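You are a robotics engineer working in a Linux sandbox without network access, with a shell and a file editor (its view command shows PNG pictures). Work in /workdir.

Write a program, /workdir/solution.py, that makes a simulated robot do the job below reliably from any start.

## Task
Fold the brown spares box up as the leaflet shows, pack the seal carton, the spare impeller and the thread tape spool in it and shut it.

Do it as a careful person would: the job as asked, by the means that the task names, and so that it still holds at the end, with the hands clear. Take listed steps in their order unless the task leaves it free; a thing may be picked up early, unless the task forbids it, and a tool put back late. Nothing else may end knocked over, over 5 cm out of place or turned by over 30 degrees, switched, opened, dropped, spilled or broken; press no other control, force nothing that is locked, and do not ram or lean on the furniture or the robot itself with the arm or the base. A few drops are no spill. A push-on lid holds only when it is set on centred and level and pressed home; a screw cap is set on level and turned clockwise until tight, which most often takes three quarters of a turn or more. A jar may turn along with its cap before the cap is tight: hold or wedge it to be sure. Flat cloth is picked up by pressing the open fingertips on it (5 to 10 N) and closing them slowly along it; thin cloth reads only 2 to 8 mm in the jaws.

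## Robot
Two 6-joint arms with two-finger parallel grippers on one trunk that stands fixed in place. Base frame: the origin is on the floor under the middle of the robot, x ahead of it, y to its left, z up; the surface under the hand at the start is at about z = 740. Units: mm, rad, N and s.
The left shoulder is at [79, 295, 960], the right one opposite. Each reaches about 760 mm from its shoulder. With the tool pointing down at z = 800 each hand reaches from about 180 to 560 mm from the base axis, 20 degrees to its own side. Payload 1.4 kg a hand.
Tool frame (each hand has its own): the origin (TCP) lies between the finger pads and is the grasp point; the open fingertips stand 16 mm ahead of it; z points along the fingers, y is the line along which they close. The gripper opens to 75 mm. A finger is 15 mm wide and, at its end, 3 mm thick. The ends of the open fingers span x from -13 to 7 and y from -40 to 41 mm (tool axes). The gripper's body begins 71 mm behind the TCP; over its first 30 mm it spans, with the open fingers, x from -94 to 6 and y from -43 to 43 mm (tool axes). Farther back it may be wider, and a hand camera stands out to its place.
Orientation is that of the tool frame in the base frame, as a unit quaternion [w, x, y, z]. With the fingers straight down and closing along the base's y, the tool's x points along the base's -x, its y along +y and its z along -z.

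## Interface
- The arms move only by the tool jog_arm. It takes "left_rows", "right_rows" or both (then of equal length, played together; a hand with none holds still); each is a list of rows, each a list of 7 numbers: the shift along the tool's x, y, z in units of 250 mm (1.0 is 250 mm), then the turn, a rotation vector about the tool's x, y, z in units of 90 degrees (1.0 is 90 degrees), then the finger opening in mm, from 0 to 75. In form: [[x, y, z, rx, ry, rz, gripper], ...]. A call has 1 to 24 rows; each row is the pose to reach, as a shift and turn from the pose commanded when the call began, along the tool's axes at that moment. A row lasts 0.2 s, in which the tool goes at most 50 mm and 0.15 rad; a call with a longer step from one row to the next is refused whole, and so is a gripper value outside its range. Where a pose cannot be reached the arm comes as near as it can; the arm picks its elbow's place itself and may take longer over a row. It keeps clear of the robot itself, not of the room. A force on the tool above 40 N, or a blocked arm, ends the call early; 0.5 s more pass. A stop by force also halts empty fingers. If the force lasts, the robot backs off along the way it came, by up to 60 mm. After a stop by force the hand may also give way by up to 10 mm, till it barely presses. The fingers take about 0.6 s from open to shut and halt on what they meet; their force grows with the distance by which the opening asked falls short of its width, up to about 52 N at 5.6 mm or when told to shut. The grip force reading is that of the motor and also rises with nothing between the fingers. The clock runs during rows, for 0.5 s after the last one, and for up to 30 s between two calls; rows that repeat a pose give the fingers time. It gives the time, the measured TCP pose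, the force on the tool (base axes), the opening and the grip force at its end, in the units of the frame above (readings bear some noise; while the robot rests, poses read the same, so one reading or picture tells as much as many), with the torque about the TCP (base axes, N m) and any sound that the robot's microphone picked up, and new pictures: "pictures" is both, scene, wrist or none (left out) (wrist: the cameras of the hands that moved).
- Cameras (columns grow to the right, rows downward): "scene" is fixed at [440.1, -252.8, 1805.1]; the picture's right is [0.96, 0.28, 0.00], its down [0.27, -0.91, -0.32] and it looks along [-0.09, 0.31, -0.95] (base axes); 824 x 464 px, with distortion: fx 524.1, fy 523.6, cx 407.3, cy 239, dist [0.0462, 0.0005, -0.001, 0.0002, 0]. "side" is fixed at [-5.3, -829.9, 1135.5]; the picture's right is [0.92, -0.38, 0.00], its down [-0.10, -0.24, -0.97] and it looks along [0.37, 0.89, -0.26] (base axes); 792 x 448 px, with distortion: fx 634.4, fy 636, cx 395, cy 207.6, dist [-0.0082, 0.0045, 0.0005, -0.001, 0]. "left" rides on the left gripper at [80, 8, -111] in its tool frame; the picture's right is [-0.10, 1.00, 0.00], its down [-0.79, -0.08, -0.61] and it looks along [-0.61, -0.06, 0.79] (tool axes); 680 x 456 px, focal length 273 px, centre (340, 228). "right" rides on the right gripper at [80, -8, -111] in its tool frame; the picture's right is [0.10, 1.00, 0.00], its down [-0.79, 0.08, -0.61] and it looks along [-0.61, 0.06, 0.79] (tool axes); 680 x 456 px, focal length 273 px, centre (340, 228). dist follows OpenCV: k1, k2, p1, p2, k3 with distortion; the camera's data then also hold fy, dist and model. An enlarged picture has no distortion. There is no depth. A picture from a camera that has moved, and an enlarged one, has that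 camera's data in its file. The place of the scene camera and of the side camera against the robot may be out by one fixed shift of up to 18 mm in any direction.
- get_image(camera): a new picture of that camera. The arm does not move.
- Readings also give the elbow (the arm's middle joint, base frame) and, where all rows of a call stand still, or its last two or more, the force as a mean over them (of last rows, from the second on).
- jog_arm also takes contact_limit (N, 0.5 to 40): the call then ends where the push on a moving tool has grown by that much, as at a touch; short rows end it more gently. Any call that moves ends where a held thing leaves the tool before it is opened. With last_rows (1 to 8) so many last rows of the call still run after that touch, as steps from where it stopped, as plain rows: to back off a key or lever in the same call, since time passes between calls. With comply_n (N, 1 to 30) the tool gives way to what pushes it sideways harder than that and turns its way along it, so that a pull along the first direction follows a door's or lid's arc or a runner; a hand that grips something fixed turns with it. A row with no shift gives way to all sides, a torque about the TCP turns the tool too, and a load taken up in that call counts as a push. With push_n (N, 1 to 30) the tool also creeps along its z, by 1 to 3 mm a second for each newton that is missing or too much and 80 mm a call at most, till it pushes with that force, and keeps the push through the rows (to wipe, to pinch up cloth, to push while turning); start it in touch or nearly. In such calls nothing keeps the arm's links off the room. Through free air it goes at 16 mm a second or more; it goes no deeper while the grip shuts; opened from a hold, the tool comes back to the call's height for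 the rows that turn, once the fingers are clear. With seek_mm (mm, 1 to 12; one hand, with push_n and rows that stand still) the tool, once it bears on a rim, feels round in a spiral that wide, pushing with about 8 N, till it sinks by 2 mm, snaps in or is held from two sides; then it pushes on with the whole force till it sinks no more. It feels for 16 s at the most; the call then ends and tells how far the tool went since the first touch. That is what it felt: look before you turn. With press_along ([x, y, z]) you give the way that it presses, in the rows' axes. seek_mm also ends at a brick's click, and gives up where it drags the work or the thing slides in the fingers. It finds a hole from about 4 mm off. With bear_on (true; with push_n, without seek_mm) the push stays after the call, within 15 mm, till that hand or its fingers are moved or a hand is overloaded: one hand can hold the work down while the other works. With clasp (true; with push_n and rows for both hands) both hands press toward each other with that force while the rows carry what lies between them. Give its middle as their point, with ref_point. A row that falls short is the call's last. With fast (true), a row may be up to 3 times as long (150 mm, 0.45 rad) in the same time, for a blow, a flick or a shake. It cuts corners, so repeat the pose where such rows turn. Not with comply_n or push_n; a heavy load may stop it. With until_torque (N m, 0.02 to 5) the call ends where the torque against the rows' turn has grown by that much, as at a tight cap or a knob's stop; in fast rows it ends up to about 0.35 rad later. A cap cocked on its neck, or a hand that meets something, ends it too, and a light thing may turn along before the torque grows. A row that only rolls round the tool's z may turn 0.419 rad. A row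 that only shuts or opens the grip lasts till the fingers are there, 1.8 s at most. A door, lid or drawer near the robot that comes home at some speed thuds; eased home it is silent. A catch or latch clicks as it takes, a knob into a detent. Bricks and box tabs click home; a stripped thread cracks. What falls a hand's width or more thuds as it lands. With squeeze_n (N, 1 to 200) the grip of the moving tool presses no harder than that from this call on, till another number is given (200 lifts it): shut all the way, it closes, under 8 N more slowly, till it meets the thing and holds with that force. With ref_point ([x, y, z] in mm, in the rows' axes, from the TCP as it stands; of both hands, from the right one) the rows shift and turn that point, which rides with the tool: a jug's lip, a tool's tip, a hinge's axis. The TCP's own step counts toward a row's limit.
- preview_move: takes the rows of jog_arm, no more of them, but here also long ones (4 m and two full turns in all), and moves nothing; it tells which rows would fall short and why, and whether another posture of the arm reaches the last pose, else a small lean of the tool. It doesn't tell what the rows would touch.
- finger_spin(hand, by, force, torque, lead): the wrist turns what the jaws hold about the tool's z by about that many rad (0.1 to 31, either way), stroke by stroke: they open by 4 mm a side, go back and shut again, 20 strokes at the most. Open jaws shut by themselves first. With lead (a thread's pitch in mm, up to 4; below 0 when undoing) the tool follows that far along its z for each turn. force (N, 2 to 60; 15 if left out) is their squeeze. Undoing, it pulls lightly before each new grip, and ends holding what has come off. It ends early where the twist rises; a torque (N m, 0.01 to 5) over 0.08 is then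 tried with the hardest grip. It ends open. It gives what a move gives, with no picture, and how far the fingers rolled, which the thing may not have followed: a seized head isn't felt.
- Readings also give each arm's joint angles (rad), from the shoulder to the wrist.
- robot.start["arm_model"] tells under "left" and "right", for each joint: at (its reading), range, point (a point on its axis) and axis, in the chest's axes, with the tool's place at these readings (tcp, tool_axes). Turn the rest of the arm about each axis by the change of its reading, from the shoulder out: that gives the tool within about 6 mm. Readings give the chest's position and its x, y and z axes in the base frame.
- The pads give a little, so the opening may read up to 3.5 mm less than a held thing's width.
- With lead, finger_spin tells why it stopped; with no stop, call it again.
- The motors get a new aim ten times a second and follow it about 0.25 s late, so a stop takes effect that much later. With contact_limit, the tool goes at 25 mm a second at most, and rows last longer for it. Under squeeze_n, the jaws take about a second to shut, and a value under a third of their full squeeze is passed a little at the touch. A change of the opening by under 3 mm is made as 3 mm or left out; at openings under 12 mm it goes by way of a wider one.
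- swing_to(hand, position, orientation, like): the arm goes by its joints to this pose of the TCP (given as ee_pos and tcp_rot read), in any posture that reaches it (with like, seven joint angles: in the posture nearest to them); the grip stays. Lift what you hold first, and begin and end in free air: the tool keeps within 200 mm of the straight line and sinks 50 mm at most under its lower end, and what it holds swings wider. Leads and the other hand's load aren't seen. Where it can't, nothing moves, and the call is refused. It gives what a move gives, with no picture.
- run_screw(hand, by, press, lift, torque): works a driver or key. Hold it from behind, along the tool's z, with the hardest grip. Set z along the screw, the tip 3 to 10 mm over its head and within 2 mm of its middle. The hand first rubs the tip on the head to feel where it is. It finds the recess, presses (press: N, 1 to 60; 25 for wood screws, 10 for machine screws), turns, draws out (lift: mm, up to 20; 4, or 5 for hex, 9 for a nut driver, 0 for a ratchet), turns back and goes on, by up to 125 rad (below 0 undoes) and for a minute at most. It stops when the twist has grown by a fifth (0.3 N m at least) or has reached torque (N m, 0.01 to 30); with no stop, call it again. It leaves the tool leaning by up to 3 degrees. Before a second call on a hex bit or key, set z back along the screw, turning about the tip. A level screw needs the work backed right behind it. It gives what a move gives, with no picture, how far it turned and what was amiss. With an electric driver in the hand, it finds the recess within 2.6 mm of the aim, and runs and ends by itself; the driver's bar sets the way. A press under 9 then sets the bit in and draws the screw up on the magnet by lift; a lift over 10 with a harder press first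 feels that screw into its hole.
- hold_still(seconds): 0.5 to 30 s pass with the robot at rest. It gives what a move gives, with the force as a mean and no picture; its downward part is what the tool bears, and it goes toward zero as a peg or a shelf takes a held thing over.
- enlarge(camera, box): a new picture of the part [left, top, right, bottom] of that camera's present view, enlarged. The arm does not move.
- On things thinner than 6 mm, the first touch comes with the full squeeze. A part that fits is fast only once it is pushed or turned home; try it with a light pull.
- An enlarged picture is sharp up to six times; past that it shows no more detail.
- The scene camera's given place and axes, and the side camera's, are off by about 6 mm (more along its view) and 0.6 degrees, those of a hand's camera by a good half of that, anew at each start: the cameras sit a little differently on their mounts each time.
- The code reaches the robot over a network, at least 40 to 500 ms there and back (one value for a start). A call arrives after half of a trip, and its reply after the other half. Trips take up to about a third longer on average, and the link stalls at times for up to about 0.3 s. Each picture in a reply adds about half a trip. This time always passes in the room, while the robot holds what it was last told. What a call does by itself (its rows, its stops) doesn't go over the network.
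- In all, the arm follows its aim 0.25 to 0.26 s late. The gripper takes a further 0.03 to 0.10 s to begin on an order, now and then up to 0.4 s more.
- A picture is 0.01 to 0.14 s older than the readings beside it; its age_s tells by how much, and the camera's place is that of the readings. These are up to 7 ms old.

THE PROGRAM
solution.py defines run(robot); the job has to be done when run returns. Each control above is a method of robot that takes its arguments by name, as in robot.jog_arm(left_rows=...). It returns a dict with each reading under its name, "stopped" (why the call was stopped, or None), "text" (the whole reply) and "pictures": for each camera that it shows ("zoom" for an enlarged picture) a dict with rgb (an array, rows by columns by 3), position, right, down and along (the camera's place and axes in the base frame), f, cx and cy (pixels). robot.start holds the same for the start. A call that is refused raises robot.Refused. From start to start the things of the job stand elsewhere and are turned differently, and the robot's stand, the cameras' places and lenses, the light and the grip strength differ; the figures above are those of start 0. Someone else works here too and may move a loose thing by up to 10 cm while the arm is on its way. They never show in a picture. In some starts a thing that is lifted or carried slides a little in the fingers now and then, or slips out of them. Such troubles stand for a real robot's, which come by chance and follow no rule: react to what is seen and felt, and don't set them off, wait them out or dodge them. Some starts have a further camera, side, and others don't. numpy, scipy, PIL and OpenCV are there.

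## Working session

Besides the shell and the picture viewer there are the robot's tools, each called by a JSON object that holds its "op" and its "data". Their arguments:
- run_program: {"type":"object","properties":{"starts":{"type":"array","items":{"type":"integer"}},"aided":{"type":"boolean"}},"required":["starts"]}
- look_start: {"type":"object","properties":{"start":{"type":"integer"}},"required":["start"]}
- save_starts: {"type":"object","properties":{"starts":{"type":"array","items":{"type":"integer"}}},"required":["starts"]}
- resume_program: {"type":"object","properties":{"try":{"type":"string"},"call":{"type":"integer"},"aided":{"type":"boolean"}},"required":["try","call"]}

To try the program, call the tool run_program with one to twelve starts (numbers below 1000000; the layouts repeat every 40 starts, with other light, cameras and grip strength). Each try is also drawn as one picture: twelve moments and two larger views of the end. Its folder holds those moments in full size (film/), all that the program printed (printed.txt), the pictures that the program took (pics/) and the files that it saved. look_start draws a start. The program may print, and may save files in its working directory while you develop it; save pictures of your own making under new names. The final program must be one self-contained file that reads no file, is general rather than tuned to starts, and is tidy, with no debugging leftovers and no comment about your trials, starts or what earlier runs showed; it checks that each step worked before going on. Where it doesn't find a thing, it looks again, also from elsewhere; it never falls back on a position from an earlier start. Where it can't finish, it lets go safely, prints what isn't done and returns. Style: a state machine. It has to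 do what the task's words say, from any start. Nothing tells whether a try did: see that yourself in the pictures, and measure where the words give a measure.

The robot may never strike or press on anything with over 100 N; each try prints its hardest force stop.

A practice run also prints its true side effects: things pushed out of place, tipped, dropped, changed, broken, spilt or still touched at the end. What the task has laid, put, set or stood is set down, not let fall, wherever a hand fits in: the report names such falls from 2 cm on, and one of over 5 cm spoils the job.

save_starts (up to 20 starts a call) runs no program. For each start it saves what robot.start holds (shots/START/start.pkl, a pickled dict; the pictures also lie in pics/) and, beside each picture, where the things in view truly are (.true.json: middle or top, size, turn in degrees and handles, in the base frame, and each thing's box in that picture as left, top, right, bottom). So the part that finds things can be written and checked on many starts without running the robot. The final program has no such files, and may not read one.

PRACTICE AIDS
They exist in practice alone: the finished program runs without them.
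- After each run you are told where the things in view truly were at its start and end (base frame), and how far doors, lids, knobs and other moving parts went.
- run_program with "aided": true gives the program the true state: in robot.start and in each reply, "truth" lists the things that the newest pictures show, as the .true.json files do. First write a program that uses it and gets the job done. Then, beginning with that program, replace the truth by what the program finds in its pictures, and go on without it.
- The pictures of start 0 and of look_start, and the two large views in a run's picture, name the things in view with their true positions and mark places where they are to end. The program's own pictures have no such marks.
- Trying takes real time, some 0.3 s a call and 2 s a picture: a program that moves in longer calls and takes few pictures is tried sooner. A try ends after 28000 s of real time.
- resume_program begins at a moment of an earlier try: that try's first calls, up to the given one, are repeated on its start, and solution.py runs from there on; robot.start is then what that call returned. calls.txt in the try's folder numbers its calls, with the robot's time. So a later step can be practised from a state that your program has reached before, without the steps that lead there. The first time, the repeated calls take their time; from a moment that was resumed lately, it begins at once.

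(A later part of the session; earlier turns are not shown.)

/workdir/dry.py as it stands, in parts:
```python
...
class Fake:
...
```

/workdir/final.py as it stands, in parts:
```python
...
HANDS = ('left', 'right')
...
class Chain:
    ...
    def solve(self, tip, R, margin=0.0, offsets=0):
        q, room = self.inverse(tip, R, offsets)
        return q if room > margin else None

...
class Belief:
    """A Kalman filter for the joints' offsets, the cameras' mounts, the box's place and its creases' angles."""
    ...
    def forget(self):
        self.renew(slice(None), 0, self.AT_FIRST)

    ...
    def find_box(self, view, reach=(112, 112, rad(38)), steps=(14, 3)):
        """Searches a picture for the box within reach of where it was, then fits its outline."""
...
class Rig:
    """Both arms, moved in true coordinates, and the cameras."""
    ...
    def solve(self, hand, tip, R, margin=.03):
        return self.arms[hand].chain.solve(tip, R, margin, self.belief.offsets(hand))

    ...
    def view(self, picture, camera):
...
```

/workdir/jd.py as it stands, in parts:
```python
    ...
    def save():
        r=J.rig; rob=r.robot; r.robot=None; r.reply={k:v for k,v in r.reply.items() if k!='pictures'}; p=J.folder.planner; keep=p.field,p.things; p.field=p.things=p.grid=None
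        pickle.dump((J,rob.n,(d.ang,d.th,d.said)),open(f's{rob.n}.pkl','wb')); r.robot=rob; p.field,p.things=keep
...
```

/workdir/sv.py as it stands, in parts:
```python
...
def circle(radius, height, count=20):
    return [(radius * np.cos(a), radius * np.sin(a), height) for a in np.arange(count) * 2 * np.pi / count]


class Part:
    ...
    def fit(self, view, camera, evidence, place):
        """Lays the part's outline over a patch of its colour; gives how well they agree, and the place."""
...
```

View /workdir/runs/135_start387/pics/008_scene.png

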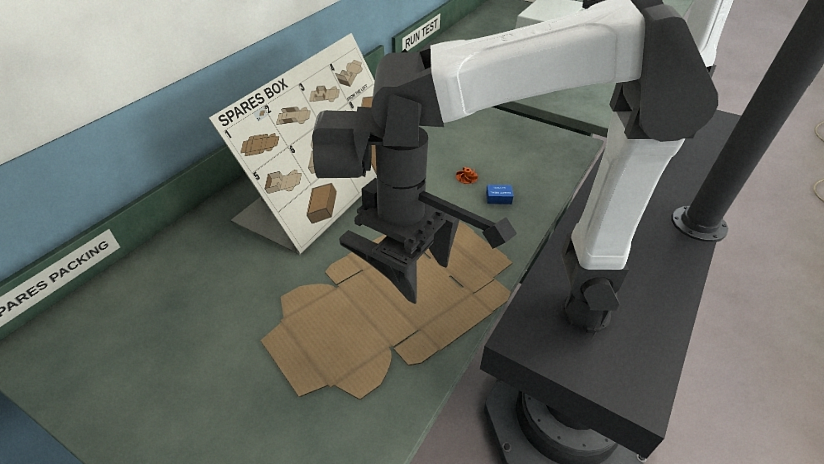

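```bash
cd /workdir && grep -n "def find_box" -B2 -A48 core.py && grep -n "def see_box" -A50 core.py && grep -n "def match" -A45 core.py && grep -n "def overview" -A22 core.py && grep -n "def park" -A14 core.py && grep -n "REST" core.py job.py sv.py && cat dry.py | head -60
```

```text
605-        return good.mean()
606-
607:    def find_box(self, view, reach=(112, 112, rad(38)), steps=(14, 3)):
608-        """Searches a picture for the box within reach of where it was, then fits its outline."""
609-        (Rb, tb), (place, axes), poses = self.box(), self.camera(view), panel_poses(self.angles())
610-        eye, ground = Rb.T @ (place - tb), np.insert(np.moveaxis(np.mgrid[-220:221:11., -260:361:11.], 0, -1), 2, 0, -1)
611-        covered = (first_hit(poses, eye, ground.reshape(-1, 3) - eye) >= 0).reshape(ground.shape[:2])
612-        outside = ground[(cv2.dilate(covered.astype('u1'), np.ones((3, 3))) > 0) & ~covered]
613-        inside = panel_points(self.angles())
614-        best = view.match(view.card, inside[::len(inside) // 170], outside, self.x[self.BOX], reach, steps, place, axes)
615-        before, found = (self.x.copy(), self.P.copy()), self.see_box(view, best)
616-        if not found:       # it is not the camera that is off: the box has been moved
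617-            self.renew(self.BOX, best, [8, 8, rad(2.5)])
618-            found = self.see_box(view)
619-        if not found:
620-            self.x, self.P = before
621-        return found
622-
623-    def explain(self, views, guesses=({},), enough=.94):
624-        """Takes the guess of crease angles that best suits some pictures; searches for the box if need be."""
625-        before, best = (self.x, self.P + np.diag(self.CREEP ** 2)), (0, self.x, self.P)
626-        for search, guess in product((False, True), guesses):
627-            if best[0] > (.86 if search else enough):
628-                break
629-            self.x, self.P = before[0].copy(), before[1].copy()
630-            self.expect(**guess)
631-            found = np.mean([self.find_box(view) if search and view is views[0] else self.see_box(view) for view in views])
632-            if found > best[0] + .02:
633-                best = found, self.x, self.P
634-        _, self.x, self.P = best
635-        return best[0]
636-
637-
638-# ---------------------------------------------------------------- moving and looking
639-
640-class Rig:
641-    """Both arms, moved in true coordinates, and the cameras."""
642-
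643-    REST = {'left': (np.array([250, 450, 960.]), upright(-X)), 'right': (np.array([250, -480, 960.]), upright(-X))}
644-    PART_SQUEEZE = 20
645-    MOST_GIVE, MOST_LAG = .13, 84       # how far a joint and the tool may be held back before the arm counts as blocked
646-
647-    def __init__(self, robot):
648-        self.robot, self.belief = robot, Belief()
649-        self.arms = {hand: Arm(robot.start, hand) for hand in HANDS}
650-        self.reply = robot.start
651-        self.obstacles, self.clicks, self.last_moved = {}, 0, HANDS[0]
652-
653-    def take(self, reply):
654-        self.reply = reply
655-        self.clicks += reply['text'].partition('heard:')[2].count('click')
573:    def see_box(self, view, start=None):
574-        """Fits the card's outline to a picture, from another place if one is given; gives the share that was found."""
575-        parts = [self.MOUNT[view.camera], self.BOX]
576-        if view.camera in HANDS:
577-            parts += [self.OFFSET[view.camera], self.PLAY[view.camera]]
578-        entries = [i for s in parts for i in range(s.start, s.stop)] + list(self.CREASE.values())
579-        x, widest, loose = self.x.copy(), None, self.P + np.diag(self.SLACK ** 2)
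580-        x[self.BOX] = x[self.BOX] if start is None else start
581-        for reach in (40, 25, 14, 8, 5, 3, 3):
582-            panel, points, pixels, normals, scale = self.silhouette(view, x)
583-            if len(panel) < 15:
584-                return 0
585-            J = self.jacobian(lambda y: (self.rim_pixels(view, y, panel, points) * normals).sum(1), x, entries)[1]
586-            widest = widest or max(8, 3 * np.sqrt(np.percentile((J @ loose * J).sum(1), 90)))
587-            reach = int(min(reach, widest))
588-            shift, sharp = view.seek(pixels, normals, reach)
589-            found = sharp > max(5, .3 * np.percentile(sharp, 70))
590-            noise, seen, guess = np.maximum(max(reach / 5, .6), .4 * scale), shift + J @ (x - self.x), x - self.x
591-            for width in (4, 2, 1, 1, 1):
592-                weights = found / (1 + ((seen - J @ guess) / (noise * width)) ** 2) ** 2 / (6 * noise ** 2)
593-                guess = self.posterior(J, weights, loose) @ J.T @ (weights * seen)
594-            x = self.x + guess
595-        left, leeway = seen - J @ guess, np.maximum(2, 1.3 * scale)
596-        good = found & (np.abs(left) < leeway) | view.card_ends(pixels, normals * (leeway[:, None] + .5))
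597-        view.fit = panel, pixels, good
598-        P = self.posterior(J, weights, self.P + np.diag((self.SLACK / 12) ** 2))
599-        change = P @ J.T @ (weights * seen)
600-        surprise = weights @ (seen * (seen - J @ change) - left ** 2)
601-        view.far = surprise  # dev
602-        if good.sum() < 25 or good.mean() < .7 or start is not None and surprise > 30:
603-            return 0
604-        self.x, self.P = self.x + change, (P + P.T) / 2
605-        return good.mean()
606-
607-    def find_box(self, view, reach=(112, 112, rad(38)), steps=(14, 3)):
608-        """Searches a picture for the box within reach of where it was, then fits its outline."""
609-        (Rb, tb), (place, axes), poses = self.box(), self.camera(view), panel_poses(self.angles())
610-        eye, ground = Rb.T @ (place - tb), np.insert(np.moveaxis(np.mgrid[-220:221:11., -260:361:11.], 0, -1), 2, 0, -1)
611-        covered = (first_hit(poses, eye, ground.reshape(-1, 3) - eye) >= 0).reshape(ground.shape[:2])
612-        outside = ground[(cv2.dilate(covered.astype('u1'), np.ones((3, 3))) > 0) & ~covered]
613-        inside = panel_points(self.angles())
614-        best = view.match(view.card, inside[::len(inside) // 170], outside, self.x[self.BOX], reach, steps, place, axes)
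615-        before, found = (self.x.copy(), self.P.copy()), self.see_box(view, best)
616-        if not found:       # it is not the camera that is off: the box has been moved
617-            self.renew(self.BOX, best, [8, 8, rad(2.5)])
618-            found = self.see_box(view)
619-        if not found:
620-            self.x, self.P = before
621-        return found
622-
623-    def explain(self, views, guesses=({},), enough=.94):
396:    def match(self, evidence, inside, outside, near, reach, steps, place, axes):
397-        """The x, y and yaw within reach of `near` at which points inside and outside a thing best suit the evidence."""
398-        evidence = np.pad(np.where(self.hidden, 0, evidence), 1)
399-        points, signs = np.vstack([inside, outside]), np.r_[np.ones(len(inside)), -np.ones(len(outside))]
400-        for step in steps:
401-            grid = np.meshgrid(*[np.arange(-r, r + 1, step) for r in reach[:2]], 0)
402-            shifts = np.stack(grid, -1).reshape(-1, 1, 3) + [*near[:2], BENCH]
403-            yaws, scores = near[2] + np.arange(-reach[2], reach[2] + 1e-3, step / 150), []
404-            for yaw in yaws:
405-                pixels = self.pixels(points @ turn(Z, yaw).T + shifts, place, axes)
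406-                u, v = np.clip(pixels + 1.5, 0, np.array(evidence.shape[::-1]) - 1).astype(int).T
407-                scores.append(signs @ evidence[v, u] / len(signs))
408-            i, j = np.unravel_index(np.argmax(scores), np.shape(scores))
409-            near, reach = np.array([*shifts[j, 0, :2], yaws[i]]), (step, step, step / 150)
410-        return near
411-
412-    def seek(self, pixels, normals, reach):
413-        """How far along each normal the card ends, and how sharply."""
414-        steps = np.arange(-reach - 2, reach + 3)
415-        where = (pixels[:, None] + steps[None, :, None] * normals[:, None]).transpose(2, 0, 1)[::-1]
416-        along = (normals * [1, -1]).T[:, :, None]
417-        brown = np.mean([map_coordinates(self.brown, where + k * along, order=1, mode='nearest') for k in (-4, -2, 0, 2, 4)], 0)
418-        fall = brown[:, :-2] - brown[:, 2:]
419-        fall[map_coordinates(self.hidden, where, order=0, mode='nearest')[:, 1:-1] > 0] = 0
420-        beyond = np.mean([map_coordinates(self.card, where + k * normals.T[::-1, :, None], order=1, mode='nearest') for k in (3, 5, 7)], 0)
421-        steps = steps[1:-1]
422-        best = (fall * np.interp(beyond[:, 1:-1], [0, .9], [1, .2]) * np.exp(-.35 * (steps / reach) ** 2))[:, 1:-1].argmax(1) + 1
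423-        a, b, c = (fall[np.arange(len(fall)), best + k] for k in (-1, 0, 1))
424-        return steps[best] + np.clip(.5 * (a - c) / np.minimum(a - 2 * b + c, -1e-6), -.5, .5), b
425-
426-    def card_ends(self, pixels, steps):
427-        """Whether the tint is that of card one step before each pixel and is not one step beyond."""
428-        before, beyond = (map_coordinates(self.card, (pixels + k * steps).T[::-1], order=1, mode='nearest') for k in (-1, 1))
429-        return (before > .3) & (beyond < -.3)
430-
431-    def finger_apex(self, near):
432-        """The end of the dark finger that is expected at this pixel, or None."""
433-        x, y = int(near[0]) - 25, int(near[1]) - 20
434-        patch = cv2.GaussianBlur(self.rgb[y:y + 60, x:x + 50].astype('f4'), (0, 0), .6)
435-        patch = cv2.resize(patch, None, fx=4, fy=4, interpolation=cv2.INTER_CUBIC).max(2)
436-        dark, bright = np.percentile(patch[-40:], 15), np.percentile(patch[:60], 30)
437-        mask = cv2.morphologyEx((patch < (dark + bright) / 2).astype('u1'), cv2.MORPH_OPEN, np.ones((7, 7)))
438-        count, labels, stats, _ = cv2.connectedComponentsWithStats(mask)
439-        if count < 2 or bright < 1.5 * dark:
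440-            return None
441-        rows, columns = np.nonzero(labels == 1 + np.argmax(stats[1:, 4]))
702:    def overview(self):
703-        return self.view(self.robot.get_image(camera='scene')['pictures']['scene'], 'scene')
704-
705-    def row(self, hand, q, grip, force, at):
706-        """The command that brings the links to q while the point `at` pushes with `force`."""
707-        arm = self.arms[hand]
708-        aim = q - self.belief.offsets(hand)
709-        if arm.aim is not None:
710-            arm.sense = np.clip(arm.sense + (aim - arm.aim) / .003, -1, 1)
711-        arm.aim, arm.force, arm.grip = aim, force, grip
712-        give, (p, _, points, axes) = arm.bend(q, force, at)[1], arm.chain.links(q)
713-        arm.eased = 1 / max(1, np.abs(give).max() / self.MOST_GIVE, np.linalg.norm(give @ np.cross(axes, p - points)) / self.MOST_LAG)
714-        beyond, give = arm.bend(q, force * arm.eased, at)
715-        return (*arm.chain.links(aim - beyond + give + FRICTION * arm.sense + arm.trim)[:2], grip)
716-
717-    def line(self, hand, tip=None, R=None, grip=None, force=None, step=20, rows=1, point=(0, 0, 0)):
718-        """Rows along a straight line; what is left out stays. `point`, from the tips in the tool's axes, pushes."""
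719-        arm, q = self.arms[hand], self.aim(hand)
720-        (tip0, R0), grip0, force0 = arm.chain.tip(q), arm.grip, arm.force
721-        shift = np.zeros(3) if tip is None else tip - tip0
722-        spin = np.zeros(3) if R is None else log_rot(R @ R0.T)
723-        more = np.zeros(3) if force is None else force - force0
724-        wider = 0 if grip is None else grip - grip0
825:    def parked_trees(self, hand):
826-        return self.arm_trees(hand, [self.arms[hand].chain.solve(*self.REST[hand])], [75])
827-
828-    def surroundings(self, hand):
829-        """Trees of all that a hand has to keep clear of: the things, and the other arm."""
830-        (R, t), second = self.belief.box(), other(hand)
831-        return (cKDTree(np.vstack([panel_points(self.belief.angles()) @ R.T + t, *self.obstacles.values()])),
832-                *self.arm_trees(second, [self.aim(second)], [self.arms[second].gap]))
833-
834-    def clearance(self, hand, q, gap, trees, bench=True):
835-        arm, read = self.arms[hand], q - self.belief.offsets(hand)
836-        points, wider = arm.chain.surface(q, gap), arm.chain.surface(read, gap, KEPT_CLEAR)
837-        if arm.load is not None:
838-            p, R = arm.chain.links(q)[:2]
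839-            points = np.vstack([points, arm.load @ R.T + p])
--
887:    def park(self, hand):
888-        tip, R = self.REST[hand]
889-        if np.linalg.norm(self.tip(hand)[0] - tip) > 40:
890-            self.travel(hand, tip, R, 75)
891-
892-    def dwell(self, seconds):
893-        self.take(self.robot.hold_still(seconds=seconds))
894-
895-    def back_off(self, hand):
896-        """Sets down what a hand carries, lets go and draws the fingers out."""
897-        arm = self.arms[hand]
898-        if arm.load is not None and arm.gap > 15:
899-            with suppress(Trouble):
900-                self.move(hand, dict(tip=self.tip(hand)[0] * [1, 1, 0] + (BENCH + 5) * Z, step=5), contact_limit=8)
901-        arm.load, arm.aim = None, None
core.py:643:    REST = {'left': (np.array([250, 450, 960.]), upright(-X)), 'right': (np.array([250, -480, 960.]), upright(-X))}
core.py:826:        return self.arm_trees(hand, [self.arms[hand].chain.solve(*self.REST[hand])], [75])
core.py:888:        tip, R = self.REST[hand]
job.py:244:    TOP, REST, still = 89, 40, 2
job.py:246:    outcomes = [dict(base=base, B=wall) for base, wall in ((0, 0), (0, 20), (0, REST), (35, 35), (55, 55), (75, 75))]
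job.py:1266:        self.measure(hand, 6, [{'B': 0}, {'B': 20}], B=way.REST)
sv.py:219:        self.bench[1, 1] = max(self.bench[1, 1] - 30, self.rig.REST['left'][0][1] + 85)
"""python dry.py layout [v]: whole job with a fake robot (no vision, no physics)"""
import sys,pickle,json,runpy,os,io,contextlib,glob,time
from jd import *
class Fake:
    class Refused(Exception): pass
    def __init__(s,n):
        s.start=pickle.load(open(f'/workdir/shots/{n}/start.pkl','rb')); s.start['stopped']=None; s.T={}
        for fn in glob.glob(f'/workdir/shots/{n}/pics/*.true.json'): s.T.update({t['name']:t for t in json.load(open(fn))['things']})
        s.k={h:Chain(s.start,h) for h in HANDS}; s.q={h:s.k[h].q0.copy() for h in s.k}; s.cmd={h:s.k[h].links(s.q[h])[:2] for h in s.k}; s.g={h:75 for h in s.k}; s.n=0; s.least=8; s.sq=200
    def rep(s):
        r=dict(s.start); s.n+=1; r['text']='heard: click, click'
        for h in s.k:
            p,R=s.k[h].links(s.q[h])[:2]; r[h+'_ee_pos']=p; r[h+'_tcp_rot']=np.roll(Rotation.from_matrix(R).as_quat(),1); r[h+'_joint angles']=np.insert(s.q[h],2,0); r[h+'_finger_gap']=s.g[h]
        return r
    def jog_arm(s,**k):
        for h in s.k:
            p0,R0=s.cmd[h]; prev=np.zeros(7)
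            for r in k.get(h+'_rows',[]):
                r=np.array(r)
                assert np.linalg.norm(r[:3]-prev[:3])*250<50 and np.linalg.norm(log_rot(exp_rot(r[3:6]*np.pi/2)@exp_rot(prev[3:6]*np.pi/2).T))<.15, ('step',h,r-prev)
                prev=r; s.cmd[h]=p,R=(p0+R0@r[:3]*250,R0@exp_rot(r[3:6]*np.pi/2)); q=s.k[h].solve(p+16*R[:,2],R,-.03)
                if q is None: raise Trouble(f'FAKE reach {h} {p}')
                s.q[h]=q; s.sq=k.get('squeeze_n',getattr(s,'sq',200)) if 1 else 0; s.g[h]=max(r[6],s.least)+12*(s.__dict__['sq']<9.5)
        return s.rep()
    def __getattr__(s,n): return lambda **k: s.rep()
def patch(F,n):
    Rig.glance=Rig.overview=lambda *a:None; Belief.explain=lambda *a:1; Folder.has_card=lambda *a:True; Rig.settle=Scout.sight=lambda *a:None; Rig.touch_down=lambda *a:True; Folder.lower=lambda s,h,w:s.rig.move(h,s.leg(w.pose(60)),s.leg(w.pose(5)))
    def survey(s):
        r=s.rig; b=F.T['brown spares box']; r.belief.x[Belief.BOX]=[*b['centre'][:2],rad(b['yaw'])]
        v=r.view(F.start['pictures']['scene'],'scene')
        g=r.view(F.start['pictures']['right'],'right'); r.glance=lambda h:g
        for h in HANDS: r.park(h)
        s.map_bench(v); del r.glance; e,L=pickle.load(open('/workdir/state/env.pkl','rb'))[n]; s.bench[:,0]=e,e+620
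        for p in s.parts: t=F.T[p.name]; s.put_down(p,np.array([*t['centre'][:2],rad(t['yaw']-90)]))
        for h in HANDS: list(islice(s.box_views(h),1)) or print('no viewpoint',h); r.park(h)
    Scout.survey=survey
    def spot(s,view):
        for p in s.parts:
            if p.spot is not None: p.place=np.zeros(3)
            if p.place is None and hasattr(p,'pulled'): s.put_down(p,p.pulled); del p.pulled
        return s.parts
    Scout.spot_parts=spot
    pick,rel,pull=getattr(Carrier,'_o',None) or (Carrier.pick,Carrier.release,Carrier.pull); Carrier._o=pick,rel,pull
    def p2(s,h,part,take): F.least=np.ptp(part.corners@heading(take.direction+90)); pick(s,h,part,take)
    def r2(s,*a): F.least=8; rel(s,*a)
    def u2(s,part): part.pulled=part.place+80*unit([*(60,-300)-part.place[:2],0]); pull(s,part)
    Carrier.pick,Carrier.release,Carrier.pull=p2,r2,u2
def one(n,verbose=False):
    F=Fake(n); patch(F,n); f=io.StringIO(); t=time.time(); log=[]
    J,d=start(F,aided=False); J.GOES=8
    def note(*a,**k):
        if a[0]=='plan': log.append(a[2][0].split()[-1][:4]+"."+a[1][0]+str(a[2][2] if len(a[2])>2 else ""))
        if a[0]=='slide': log.append(f'>{"S" if a[2][0]=="hold" else ""}({a[3][0]:.0f},{a[3][1]:.0f},{a[4]%360:.0f})')
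        if a[0] in('aside',' pulled'): log.append(a[0].strip().upper())
        print(*a)
    Folder.note=Carrier.note=staticmethod(note); STOP[0]=lambda J:J.state is State.RECOVER
    with contextlib.redirect_stdout(sys.stdout if verbose else f): go(J)
    return f"{n} {' '.join(log)} {[l for l in f.getvalue().splitlines() if l.startswith(('While','Not','no '))]} {F.n}c {time.time()-t:.0f}s"
if __name__=='__main__':
    if 'v' in sys.argv: print(one(int(sys.argv[1]),True))
```

```bash
cd /workdir && grep -n "class View" -A75 core.py && grep -n "def view" -A22 core.py && grep -n "def glance" -A10 core.py && grep -n "def travel" -A45 core.py && grep -n "def surroundings" -A16 core.py && grep -n "def explain" -A32 core.py && grep -n "def forget" -A14 core.py
```

```text
327:class View:
328-    """One picture with its camera's data."""
329-
330-    BY_SHELF = 2    # in the map of what is hidden; all else that hides is 1
331-
332-    def __init__(self, picture, camera):
333-        self.camera, self.rgb = camera, picture['rgb']
334-        axes = np.array([picture['right'], picture['down'], picture['along']], float)
335-        self.axes, self.place = Rotation.from_matrix(axes).as_matrix(), np.array(picture['position'], float)
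336-        self.focal = np.array([picture['f'], picture.get('fy', picture['f'])])
337-        self.centre = np.array([picture['cx'], picture['cy']]) - 0.5
338-        self.lens = picture.get('dist')
339-        smooth = cv2.GaussianBlur(self.rgb.astype('f4'), (0, 0), 0.8)
340-        smooth *= self.white_balance(smooth)
341-        self.brown = smooth[..., 0] - smooth[..., 2]
342-        tint = np.log(smooth + 6)
343-        self.red, self.light, self.blue = tint[..., 0] - tint[..., 1], tint[..., 1], tint[..., 2] - tint[..., 1]
344-        self.card = np.where(self.red < .45, np.clip((self.red - self.blue - .26) / .08, -1, 1), -1)
345-        self.hidden = np.zeros(self.rgb.shape[:2], 'u1')
346-
347-    def white_balance(self, rgb):
348-        """The gains that make the gripper, or in the scene picture the trunk's shelf, as grey as they are."""
349-        height, width = rgb.shape[:2]
350-        grey = rgb[int(.78 * height):int(.95 * height), int(.35 * width):int(.65 * width)].reshape(-1, 3)
351-        if self.camera not in HANDS:
352-            shelf = np.mgrid[0:130:4, -300:300:4, SHELF_TOP:SHELF_TOP + 1].reshape(3, -1).T
353-            u, v = self.pixels(shelf, self.place, self.axes).astype(int).T
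354-            shown = (u >= 0) & (u < width) & (v >= 0) & (v < height)
355-            grey = rgb[v[shown], u[shown]]
356-        return np.median((grey[:, 1:2] + 1) / (grey + 1), 0) * (1.01, 1, 1.015) if len(grey) > 100 else 1
357-
358-    def pixels(self, points, place, axes):
359-        d = (points - place) @ axes.T
360-        ab = d[..., :2] / np.maximum(d[..., 2:], 1)
361-        if self.lens is not None:
362-            k, r2, a, b = self.lens, (ab ** 2).sum(-1, keepdims=True), ab[..., :1], ab[..., 1:]
363-            ab = ab * (1 + k[0] * r2 + k[1] * r2 * r2) + np.concatenate(
364-                [2 * k[2] * a * b + k[3] * (r2 + 2 * a * a), k[2] * (r2 + 2 * b * b) + 2 * k[3] * a * b], -1)
365-        return ab * self.focal + self.centre
366-
367-    def hide(self, points, place, axes, radius):
368-        """Marks what balls about these points cover."""
369-        depth = (points - place) @ axes[2]
370-        near = depth > 20
371-        for (u, v), d in zip(self.pixels(points[near], place, axes).clip(-9e3, 9e3), depth[near]):
372-            cv2.circle(self.hidden, (int(u), int(v)), int(self.focal[0] * radius / d) + 2, 1, -1)
373-
374-    def hide_hull(self, points, place, axes):
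375-        hull = cv2.convexHull(self.pixels(points, place, axes).clip(-3e3, 3e3).astype('i4'))
376-        cv2.fillConvexPoly(self.hidden, hull, 1)
377-        cv2.polylines(self.hidden, [hull], True, 1, 12)
378-
379-    def hide_shelf(self, place, axes):
380-        """Marks what the shelf of the robot's trunk covers."""
381-        pixels = np.moveaxis(np.indices(self.hidden.shape)[::-1], 0, -1)
382-        for height in (SHELF_BOTTOM, SHELF_TOP):
383-            if place[2] > height:
384-                spots = self.on_plane(pixels, height, place, axes)
385-                self.hidden[(spots[..., 0] < SHELF_FRONT) & (abs(spots[..., 1]) < SHELF_END)] = self.BY_SHELF
386-
387-    def on_plane(self, pixels, height, place, axes):
388-        """Where the rays through these pixels meet a level plane."""
389-        ab = (np.asarray(pixels, float) - self.centre) / self.focal
390-        if self.lens is not None:
391-            bulge = self.lens[0] * (ab ** 2).sum(-1, keepdims=True)
392-            ab = ab / (1 + bulge / (1 + 2 * bulge))
393-        rays = ab @ axes[:2] + axes[2]
394-        return place + rays * (height - place[2]) / np.minimum(rays[..., 2:], -1e-3)
395-
396-    def match(self, evidence, inside, outside, near, reach, steps, place, axes):
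397-        """The x, y and yaw within reach of `near` at which points inside and outside a thing best suit the evidence."""
398-        evidence = np.pad(np.where(self.hidden, 0, evidence), 1)
399-        points, signs = np.vstack([inside, outside]), np.r_[np.ones(len(inside)), -np.ones(len(outside))]
400-        for step in steps:
401-            grid = np.meshgrid(*[np.arange(-r, r + 1, step) for r in reach[:2]], 0)
402-            shifts = np.stack(grid, -1).reshape(-1, 1, 3) + [*near[:2], BENCH]
675:    def view(self, picture, camera):
676-        view = View(picture, camera)
677-        if camera in HANDS:
678-            arm = self.arms[camera]
679-            view.chain, view.q = arm.chain, self.joints(camera) - self.belief.offsets(camera)
680-            view.mount, view.mount_axes = arm.pose[1].T @ (view.place - arm.pose[0]), view.axes @ arm.pose[1]
681-            eye = view.mount + self.belief.x[Belief.MOUNT[camera]][:3], view.mount_axes
682-            finger = np.array([(6, 0, 16), (6, 3, 16), (-5, 0, 16), (-47, 0, -27), (-95, 0, -47), (8, 11, -15),
683-                               (9, 26, -53), (9, 0, -58), (-95, 26, -54), (9, 24, -66)]) + arm.gap / 2 * Y
684-            for points in (finger, finger * [1, -1, 1], shell([-95, -45, -100], [10, 45, -54], 200)):
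685-                view.hide_hull(points, *eye)
686-            if arm.load is not None:
687-                view.hide_hull(arm.load, *eye)
688-        for hand, arm in self.arms.items():
689-            if hand != camera:
690-                view.hide(arm.chain.surface(self.joints(hand), arm.gap, LINKS), *self.belief.camera(view), 14)
691-        view.hide_shelf(*self.belief.camera(view))
692-        return view
693-
694-    def glance(self, hand):
695-        """A picture from a hand's camera."""
696-        view = self.view(self.robot.get_image(camera=hand)['pictures'][hand], hand)
697-        if self.arms[hand].gap > 74:
694:    def glance(self, hand):
695-        """A picture from a hand's camera."""
696-        view = self.view(self.robot.get_image(camera=hand)['pictures'][hand], hand)
697-        if self.arms[hand].gap > 74:
698-            self.belief.see_fingers(view)
699-        self.belief.renew(Belief.PLAY[hand], 0, [.002, .003, .003, .004, .004, .004])
700-        return view
701-
702-    def overview(self):
703-        return self.view(self.robot.get_image(camera='scene')['pictures']['scene'], 'scene')
704-
846:    def travel(self, hand, tip, R, grip):
847-        """Takes a hand through free air to a pose."""
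848-        arm = self.arms[hand]
849-        if not arm.exact:
850-            self.make_exact(hand)
851-        start, goal = self.aim(hand), self.solve(hand, tip, R, -.01)
852-        if goal is None:
853-            raise Trouble(f'the {hand} hand cannot reach {tip.round()}')
854-        trees, gap, arm.trim = self.surroundings(hand), max(grip, arm.gap), np.zeros(6)
855-        ends = [(arm.chain.tip(q)[0], self.clearance(hand, q, gap, trees)) for q in (start, goal)]
856-
857-        def steps(a, b, size):
858-            return np.linspace(a, b, int(np.abs(b - a).max() / size) + 2)[1:]
859-
860-        def free(a, b, margin):
861-            for q in steps(a, b, .05):
862-                here = arm.chain.tip(q)[0]
863-                wanted = min([margin] + [room - 2 + margin / 150 * np.linalg.norm(here - end) for end, room in ends])
864-                if self.clearance(hand, q, gap, trees) < wanted:
865-                    return False
866-            return True
867-
868-        def raised(q, by):
869-            t, Rq = arm.chain.tip(q)
870-            for way in (Z, unit(Z - Rq[:, 2]), -Rq[:, 2]):
871-                up = self.solve(hand, t + by * way, Rq)
872-                if up is not None:
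873-                    return up
874-            return q - by / 400 * np.array([0, 1, 0, 0, 0, 0])
875-
876-        routes = [[]] + [[raised(start, a), raised(goal, b)] for a, b in ((40, 40), (90, 40), (40, 90), (100, 100), (170, 170))]
877-        random, offsets = np.random.default_rng(0), self.belief.offsets(hand)
878-        routes += [[r[0], raised((r[0] + r[1]) / 2, 60) + random.normal(0, .25, 6), r[1]] for r in routes[1:] * 8]
879-        for margin, via in [(25, via) for via in routes[:14]] + [(margin, via) for margin in (16, 9) for via in routes]:
880-            route = [start] + [np.clip(q - offsets, arm.chain.low + .04, arm.chain.high - .04) + offsets for q in via] + [goal]
881-            if all(free(a, b, margin) for a, b in zip(route, route[1:])):
882-                path = [q for a, b in zip(route, route[1:]) for q in steps(a, b, .055)]
883-                return self.play(hand, [self.row(hand, q, grip, np.zeros(3), tip) for q in path + [goal]],
884-                                 squeeze_n=200 if arm.load is None else self.PART_SQUEEZE)
885-        raise Trouble(f'the {hand} hand finds no free way to {tip.round()}')
886-
887-    def park(self, hand):
888-        tip, R = self.REST[hand]
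889-        if np.linalg.norm(self.tip(hand)[0] - tip) > 40:
890-            self.travel(hand, tip, R, 75)
891-
828:    def surroundings(self, hand):
829-        """Trees of all that a hand has to keep clear of: the things, and the other arm."""
830-        (R, t), second = self.belief.box(), other(hand)
831-        return (cKDTree(np.vstack([panel_points(self.belief.angles()) @ R.T + t, *self.obstacles.values()])),
832-                *self.arm_trees(second, [self.aim(second)], [self.arms[second].gap]))
833-
834-    def clearance(self, hand, q, gap, trees, bench=True):
835-        arm, read = self.arms[hand], q - self.belief.offsets(hand)
836-        points, wider = arm.chain.surface(q, gap), arm.chain.surface(read, gap, KEPT_CLEAR)
837-        if arm.load is not None:
838-            p, R = arm.chain.links(q)[:2]
839-            points = np.vstack([points, arm.load @ R.T + p])
840-        room = [tree.query(p, distance_upper_bound=40)[0].min() for tree, p in zip(trees, (points, points, wider))]
841-        room += [arm.chain.room_to_upper_arm(read), trunk_distance(points).min()]
842-        if room[-1] < 50:
843-            room.append(trunk_distance(arm.chain.surface(read, gap)).min() - 3)
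844-        return min(*room, points[:, 2].min() - BENCH if bench else 40, 40)
623:    def explain(self, views, guesses=({},), enough=.94):
624-        """Takes the guess of crease angles that best suits some pictures; searches for the box if need be."""
625-        before, best = (self.x, self.P + np.diag(self.CREEP ** 2)), (0, self.x, self.P)
626-        for search, guess in product((False, True), guesses):
627-            if best[0] > (.86 if search else enough):
628-                break
629-            self.x, self.P = before[0].copy(), before[1].copy()
630-            self.expect(**guess)
631-            found = np.mean([self.find_box(view) if search and view is views[0] else self.see_box(view) for view in views])
632-            if found > best[0] + .02:
633-                best = found, self.x, self.P
634-        _, self.x, self.P = best
635-        return best[0]
636-
637-
638-# ---------------------------------------------------------------- moving and looking
639-
640-class Rig:
641-    """Both arms, moved in true coordinates, and the cameras."""
642-
643-    REST = {'left': (np.array([250, 450, 960.]), upright(-X)), 'right': (np.array([250, -480, 960.]), upright(-X))}
644-    PART_SQUEEZE = 20
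645-    MOST_GIVE, MOST_LAG = .13, 84       # how far a joint and the tool may be held back before the arm counts as blocked
646-
647-    def __init__(self, robot):
648-        self.robot, self.belief = robot, Belief()
649-        self.arms = {hand: Arm(robot.start, hand) for hand in HANDS}
650-        self.reply = robot.start
651-        self.obstacles, self.clicks, self.last_moved = {}, 0, HANDS[0]
652-
653-    def take(self, reply):
654-        self.reply = reply
655-        self.clicks += reply['text'].partition('heard:')[2].count('click')
465:    def forget(self):
466-        self.renew(slice(None), 0, self.AT_FIRST)
467-
468-    def doubt_calibration(self):
469-        self.P = self.P + np.diag(self.AT_FIRST * (np.arange(len(self.x)) < self.BOX.start) / 2) ** 2
470-
471-    def renew(self, index, value, spread):
472-        """Forgets what was known about some entries."""
473-        self.x[index] = value
474-        self.P[index, :] = 0
475-        self.P[:, index] = 0
476-        index = np.arange(len(self.x))[index]
477-        self.P[index, index] = np.square(spread)
478-
479-    def expect(self, spread=8, **angles):
```

```bash
cd /workdir && cat jd.py | head -40; cat > t387.py <<'EOF'
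from dry import *
import cv2
from PIL import Image
F=Fake(387); rig=Rig(F)
for h in HANDS: rig.arms[h].q = rig.arms[h].chain.solve(*rig.REST[h])
j=json.load(open('runs/135_start387/pics/008_scene.json')); print({k:v for k,v in j.items()})
rgb=np.array(Image.open('runs/135_start387/pics/008_scene.png').convert('RGB'))
v=rig.view({**j,'rgb':rgb},'scene')
b=rig.belief; b.forget(); b.x[Belief.BOX]=440,100,0
om=v.match
def m(*a,**k):
    r=om(*a,**k); print('match',r[:2],np.degrees(r[2])); return r
v.match=m
osb=b.see_box
def sb(view,start=None):
    r=osb(view,start); print('see',r,getattr(view,'far',None), (len(view.fit[2]),view.fit[2].sum()) if hasattr(view,'fit') else None); return r
b.see_box=sb
print(b.find_box(v,(220,360,np.pi),(20,8,3)))
print(F.T['brown spares box'])
im=rgb.copy(); im[v.hidden>0]=im[v.hidden>0]//2+np.array([0,0,90],'u1')
if hasattr(v,'fit'):
    for (u,w),g in zip(v.fit[1],v.fit[2]): cv2.circle(im,(int(u),int(w)),2,(0,255,0) if g else (255,0,0),-1)
Image.fromarray(im).resize((1236,696)).save('m.png')
EOF
python t387.py; sed -n 1,30p runs/135_start387/calls.txt | cut -c1-160
```

```text
import sys; sys.path.insert(0,'/workdir')
from dev import *
import job,time
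from job import *
def hook(J,d):
    def note(*a,hand=None,truth=False):
        if a==('SAVE',):
            if DUMP[0]: d.save(); print('SAVE',J.rig.robot.n)
            return
        t=' '.join(str(round(x,2) if isinstance(x,float) else x) for x in a)
        d.say(t,hand) if truth and d.aided else print(t)
    Folder.note=Carrier.note=staticmethod(note)
def start(robot,name=None,aided=True,dump=True):
    """name: pickle file of a saved Job"""
    DUMP[0]=dump and type(robot).__name__!='Fake'
    if name is None: J=Job(Count(robot)); extra=None
    else:
        J,n,extra=pickle.load(open(name if '/' in name else glob.glob(f'/workdir/runs/{name[:3]}_start{name.split("_")[1]}/s{name.split("_")[2]}.pkl')[0],'rb')); J.rig.robot=Count(robot,n)
        B=J.belief
        if len(B.x)==59: B.x=np.insert(B.x,45,0); B.P=np.insert(np.insert(B.P,45,0,0),45,0,1); B.P[45,45]=.01
        if type(robot).__name__=='Fake':
            for h,a in J.rig.arms.items(): robot.cmd[h]=a.command; robot.q[h]=a.q; robot.g[h]=a.gap
    for k in('chosen','failed','barred'): J.folder.planner.__dict__.setdefault(k,[])
    J.__dict__.setdefault('doubts',[]); J.folder.__dict__.setdefault('reseated',Counter()); J.folder.__dict__.setdefault('lid_went_down',False)
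    d=Dev(J.rig,aided and 'truth' in robot.start); hook(J,d)
    if extra: d.ang={**extra[0],**d.ang}; d.th={**extra[1],**d.th}; d.said=extra[2]
    def save():
        r=J.rig; rob=r.robot; r.robot=None; r.reply={k:v for k,v in r.reply.items() if k!='pictures'}; p=J.folder.planner; keep=p.field,p.things; p.field=p.things=p.grid=None
        pickle.dump((J,rob.n,(d.ang,d.th,d.said)),open(f's{rob.n}.pkl','wb')); r.robot=rob; p.field,p.things=keep
    for st in State:
        def wrap(fn,st=st):
            def g(self):
                b=self.belief.x[Belief.BOX]; print(f'== {st.name} call {self.rig.robot.n} t={self.rig.reply["time"]:.0f} box ({b[0]:.0f},{b[1]:.0f},{deg(b[2]):.0f})')
                if DUMP[0]: self.goes[st]-=1; save(); self.goes[st]+=1
                if STOP[0] and STOP[0](self): raise Halt
                try: return fn(self)
                except (ArithmeticError,LookupError,ValueError,cv2.error):
                    import traceback; print('CRASH',traceback.format_exc()); raise
            g.orig=fn; return g
        k=st.name.lower()
{'position': [51.4, 805.1, 1459.7], 'right': [-0.8434, -0.5373, 0.0], 'down': [-0.3781, 0.5935, -0.7104], 'along': [0.3817, -0.5992, -0.7037], 'f': 486.3, 'cx': 407.3, 'cy': 239.0, 'fy': 485.8, 'dist': [0.0462, 0.0005, -0.001, 0.0002, 0], 'model': 'radial', 'age_s': 0.054}
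match [394. 430.] 150.4056618587747
see 0 6.969493358814059 (194, np.int64(92))
see 0 13.416918631067736 (187, np.int64(77))
0
{'name': 'brown spares box', 'centre': [356.0, 301.0, 741.0], 'size': [173.0, 133.0, 3.0], 'yaw': -19.0, 'tilt': 0, 'foot_top_z': [740.0, 743.0], 'box': [306, 43, 430, 187]}
1 0.9 s swing_to
2 4.8 s jog_arm
3 5.8 s swing_to
4 11.5 s jog_arm
5 13.1 s jog_arm
6 13.4 s get_image
7 15.2 s get_image
8 16.8 s get_image
9 18.4 s get_image
10 20.0 s get_image
11 21.7 s get_image
12 23.4 s get_image
13 25.1 s get_image
14 26.7 s get_image
15 28.5 s get_image
16 30.1 s get_image
17 31.8 s get_image
18 33.5 s get_image
19 35.1 s get_image
20 36.8 s get_image
21 38.4 s get_image
22 40.0 s get_image
23 41.8 s get_image
24 43.5 s get_image
25 45.2 s get_image
```

View /workdir/m.png

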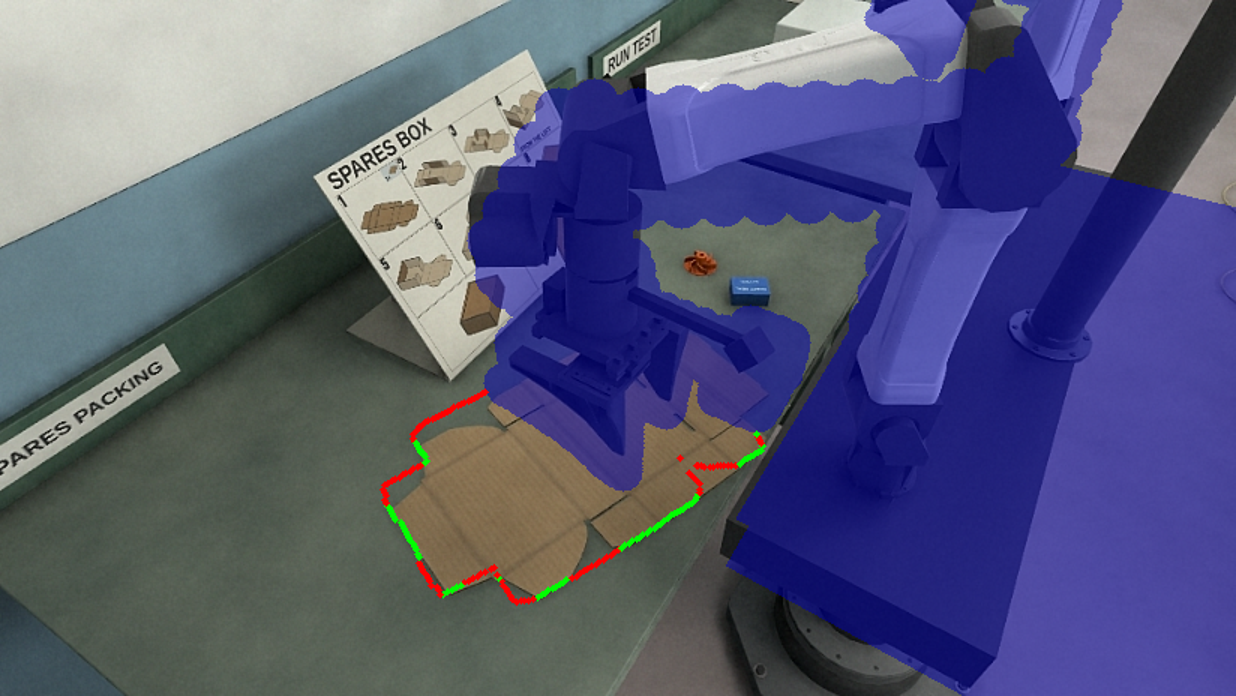

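```bash
cd /workdir && grep -n "class Job" -A150 job.py | sed -n 1,175p; ls shots | wc -l; ls shots | tr '\n' ' '
```

```text
1457:class Job:
1458-    """Each state checks whether its step is done and passes on, or else has a go at it and stays."""
1459-
1460-    GOES = 20       # in any one state
1461-
1462-    def __init__(self, robot):
1463-        self.rig = Rig(robot)
1464-        self.belief, self.scout = self.rig.belief, Scout(self.rig)
1465-        self.folder = Folder(self.rig, self.scout)
1466-        self.state = self.interrupted = State.SURVEY
1467-        self.goes, self.doubts = Counter(), []
1468-
1469-    @property
1470-    def troubles(self):
1471-        """What a step may raise; a picture that makes no sense may also upset the reckoning."""
1472-        return Trouble, self.rig.robot.Refused, ArithmeticError, LookupError, ValueError, cv2.error
1473-
1474-    def run(self):
1475-        while self.state is not State.DONE:
1476-            self.goes[self.state] += 1
1477-            if self.goes[self.state] > self.GOES * (2 if self.state is State.RECOVER else 1):
1478-                return self.give_up()
1479-            try:
1480-                self.state = getattr(self, self.state.name.lower())()
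1481-            except self.troubles as trouble:
1482-                print(f'While {self.state.value}: {trouble}.')
1483-                if self.state is not State.RECOVER:
1484-                    self.interrupted = self.state
1485-                    self.folder.planner.note_failure()
1486-                self.state = State.RECOVER
1487-        print('; '.join(['The box is folded, packed and shut', *self.doubts]) + '.')
1488-
1489-    def short_of(self, **angles):
1490-        return [name for name, angle in angles.items() if self.belief.angles()[name] < angle]
1491-
1492-    def survey(self):
1493-        self.scout.survey()
1494-        return State.SIDES
1495-
1496-    def sides(self):
1497-        names = self.short_of(L=83, R=83)
1498-        if not names:
1499-            return State.BACK_EARS
1500-        self.folder.stand(names)
1501-        return State.SIDES
1502-
1503-    def back_ears(self):
1504-        names = self.short_of(LB=76, RB=76)
1505-        if not names:
1506-            return State.FRONT_EARS
1507-        self.folder.turn_an_ear(names)
1508-        return State.BACK_EARS
1509-
1510-    def front_ears(self):
1511-        names = self.short_of(LF=76, RF=76)
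1512-        if not names:
1513-            return State.FRONT_WALL
1514-        if len(names) == 2 and self.short_of(I=13):     # later the ears would be in the hand's way
1515-            self.folder.lift_inner_wall()
1516-        else:
1517-            self.folder.turn_an_ear(names)
1518-        return State.FRONT_EARS
1519-
1520-    def front_wall(self):
1521-        if self.short_of(F=82) or not self.rig.clicks and self.goes[State.FRONT_WALL] <= self.GOES // 2:
1522-            self.folder.roll()
1523-            return State.FRONT_WALL
1524-        if not self.rig.clicks:
1525-            self.doubts.append('the front wall stays up, but its tabs were not heard to click home')
1526-        self.belief.expect(.5, **Roll.LOCKED, L=89.7, R=89.7, LF=89.6, RF=89.6)
1527-        return State.BACK_WALL
1528-
1529-    def back_wall(self):
1530-        if self.short_of(base=12):
1531-            self.belief.expect(.1, base=0)
1532-            if not self.short_of(B=28):
1533-                return State.WINGS
1534-        self.folder.raise_back_wall()
1535-        return State.BACK_WALL
1536-
1537-    def wings(self):
1538-        names = self.short_of(LW=82, RW=82) or self.short_of(flap=62)
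1539-        if not names:
1540-            return State.PACK
1541-        self.folder.fold_one(names)
1542-        return State.WINGS
1543-
1544-    def pack(self):
1545-        for part in self.scout.parts:
1546-            self.scout.locate(part)
1547-            if part.spot is None:
1548-                self.folder.pack(part)
1549-                return State.PACK
1550-        self.scout.count_packed()
1551-        if any(part.spot is None for part in self.scout.parts):
1552-            return State.PACK
1553-        for part in self.scout.parts:
1554-            if part.in_the_way() and self.folder.reseated[part] < 3:
1555-                self.folder.reseat(part)
1556-                return State.PACK
1557-        return State.SHUT
1558-
1559-    def shut(self):
1560-        if self.folder.tight:
1561-            self.folder.make_way(self.folder.tight.pop())
1562-            return State.SHUT
1563-        if self.short_of(B=78, lid=74):
1564-            self.folder.shut()
1565-            return State.SHUT
1566-        if self.short_of(B=83, lid=88) or not self.folder.lid_went_down:
1567-            self.folder.shut_fully()
1568-            return State.SHUT
1569-        for hand in HANDS:
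1570-            self.rig.park(hand)
1571-        return State.DONE
1572-
1573-    def let_go(self):
1574-        last = self.rig.last_moved
1575-        for hand in (last, other(last)):
1576-            self.rig.back_off(hand)
1577-        for hand in (last, other(last)):
1578-            self.rig.park(hand)
1579-
1580-    def recover(self):
1581-        self.let_go()
1582-        if self.interrupted is not State.SURVEY:
1583-            self.scout.look_round(self.folder.outcomes)
1584-        return self.interrupted
1585-
1586-    def give_up(self):
1587-        with suppress(*self.troubles):
1588-            self.let_go()
1589-        steps = list(State)[:-2]
1590-        first = steps.index(self.interrupted if self.state is State.RECOVER else self.state)
1591-        print('Not done:', '; '.join(state.value for state in steps[first:]))
1592-
1593-
1594-def run(robot):
1595-    Job(robot).run()
43
0 1 10 11 12 13 14 15 16 17 18 19 2 20 21 22 23 24 25 26 27 28 29 3 30 31 32 328 33 34 344 35 36 37 38 387 39 4 5 6 7 8 9 
```

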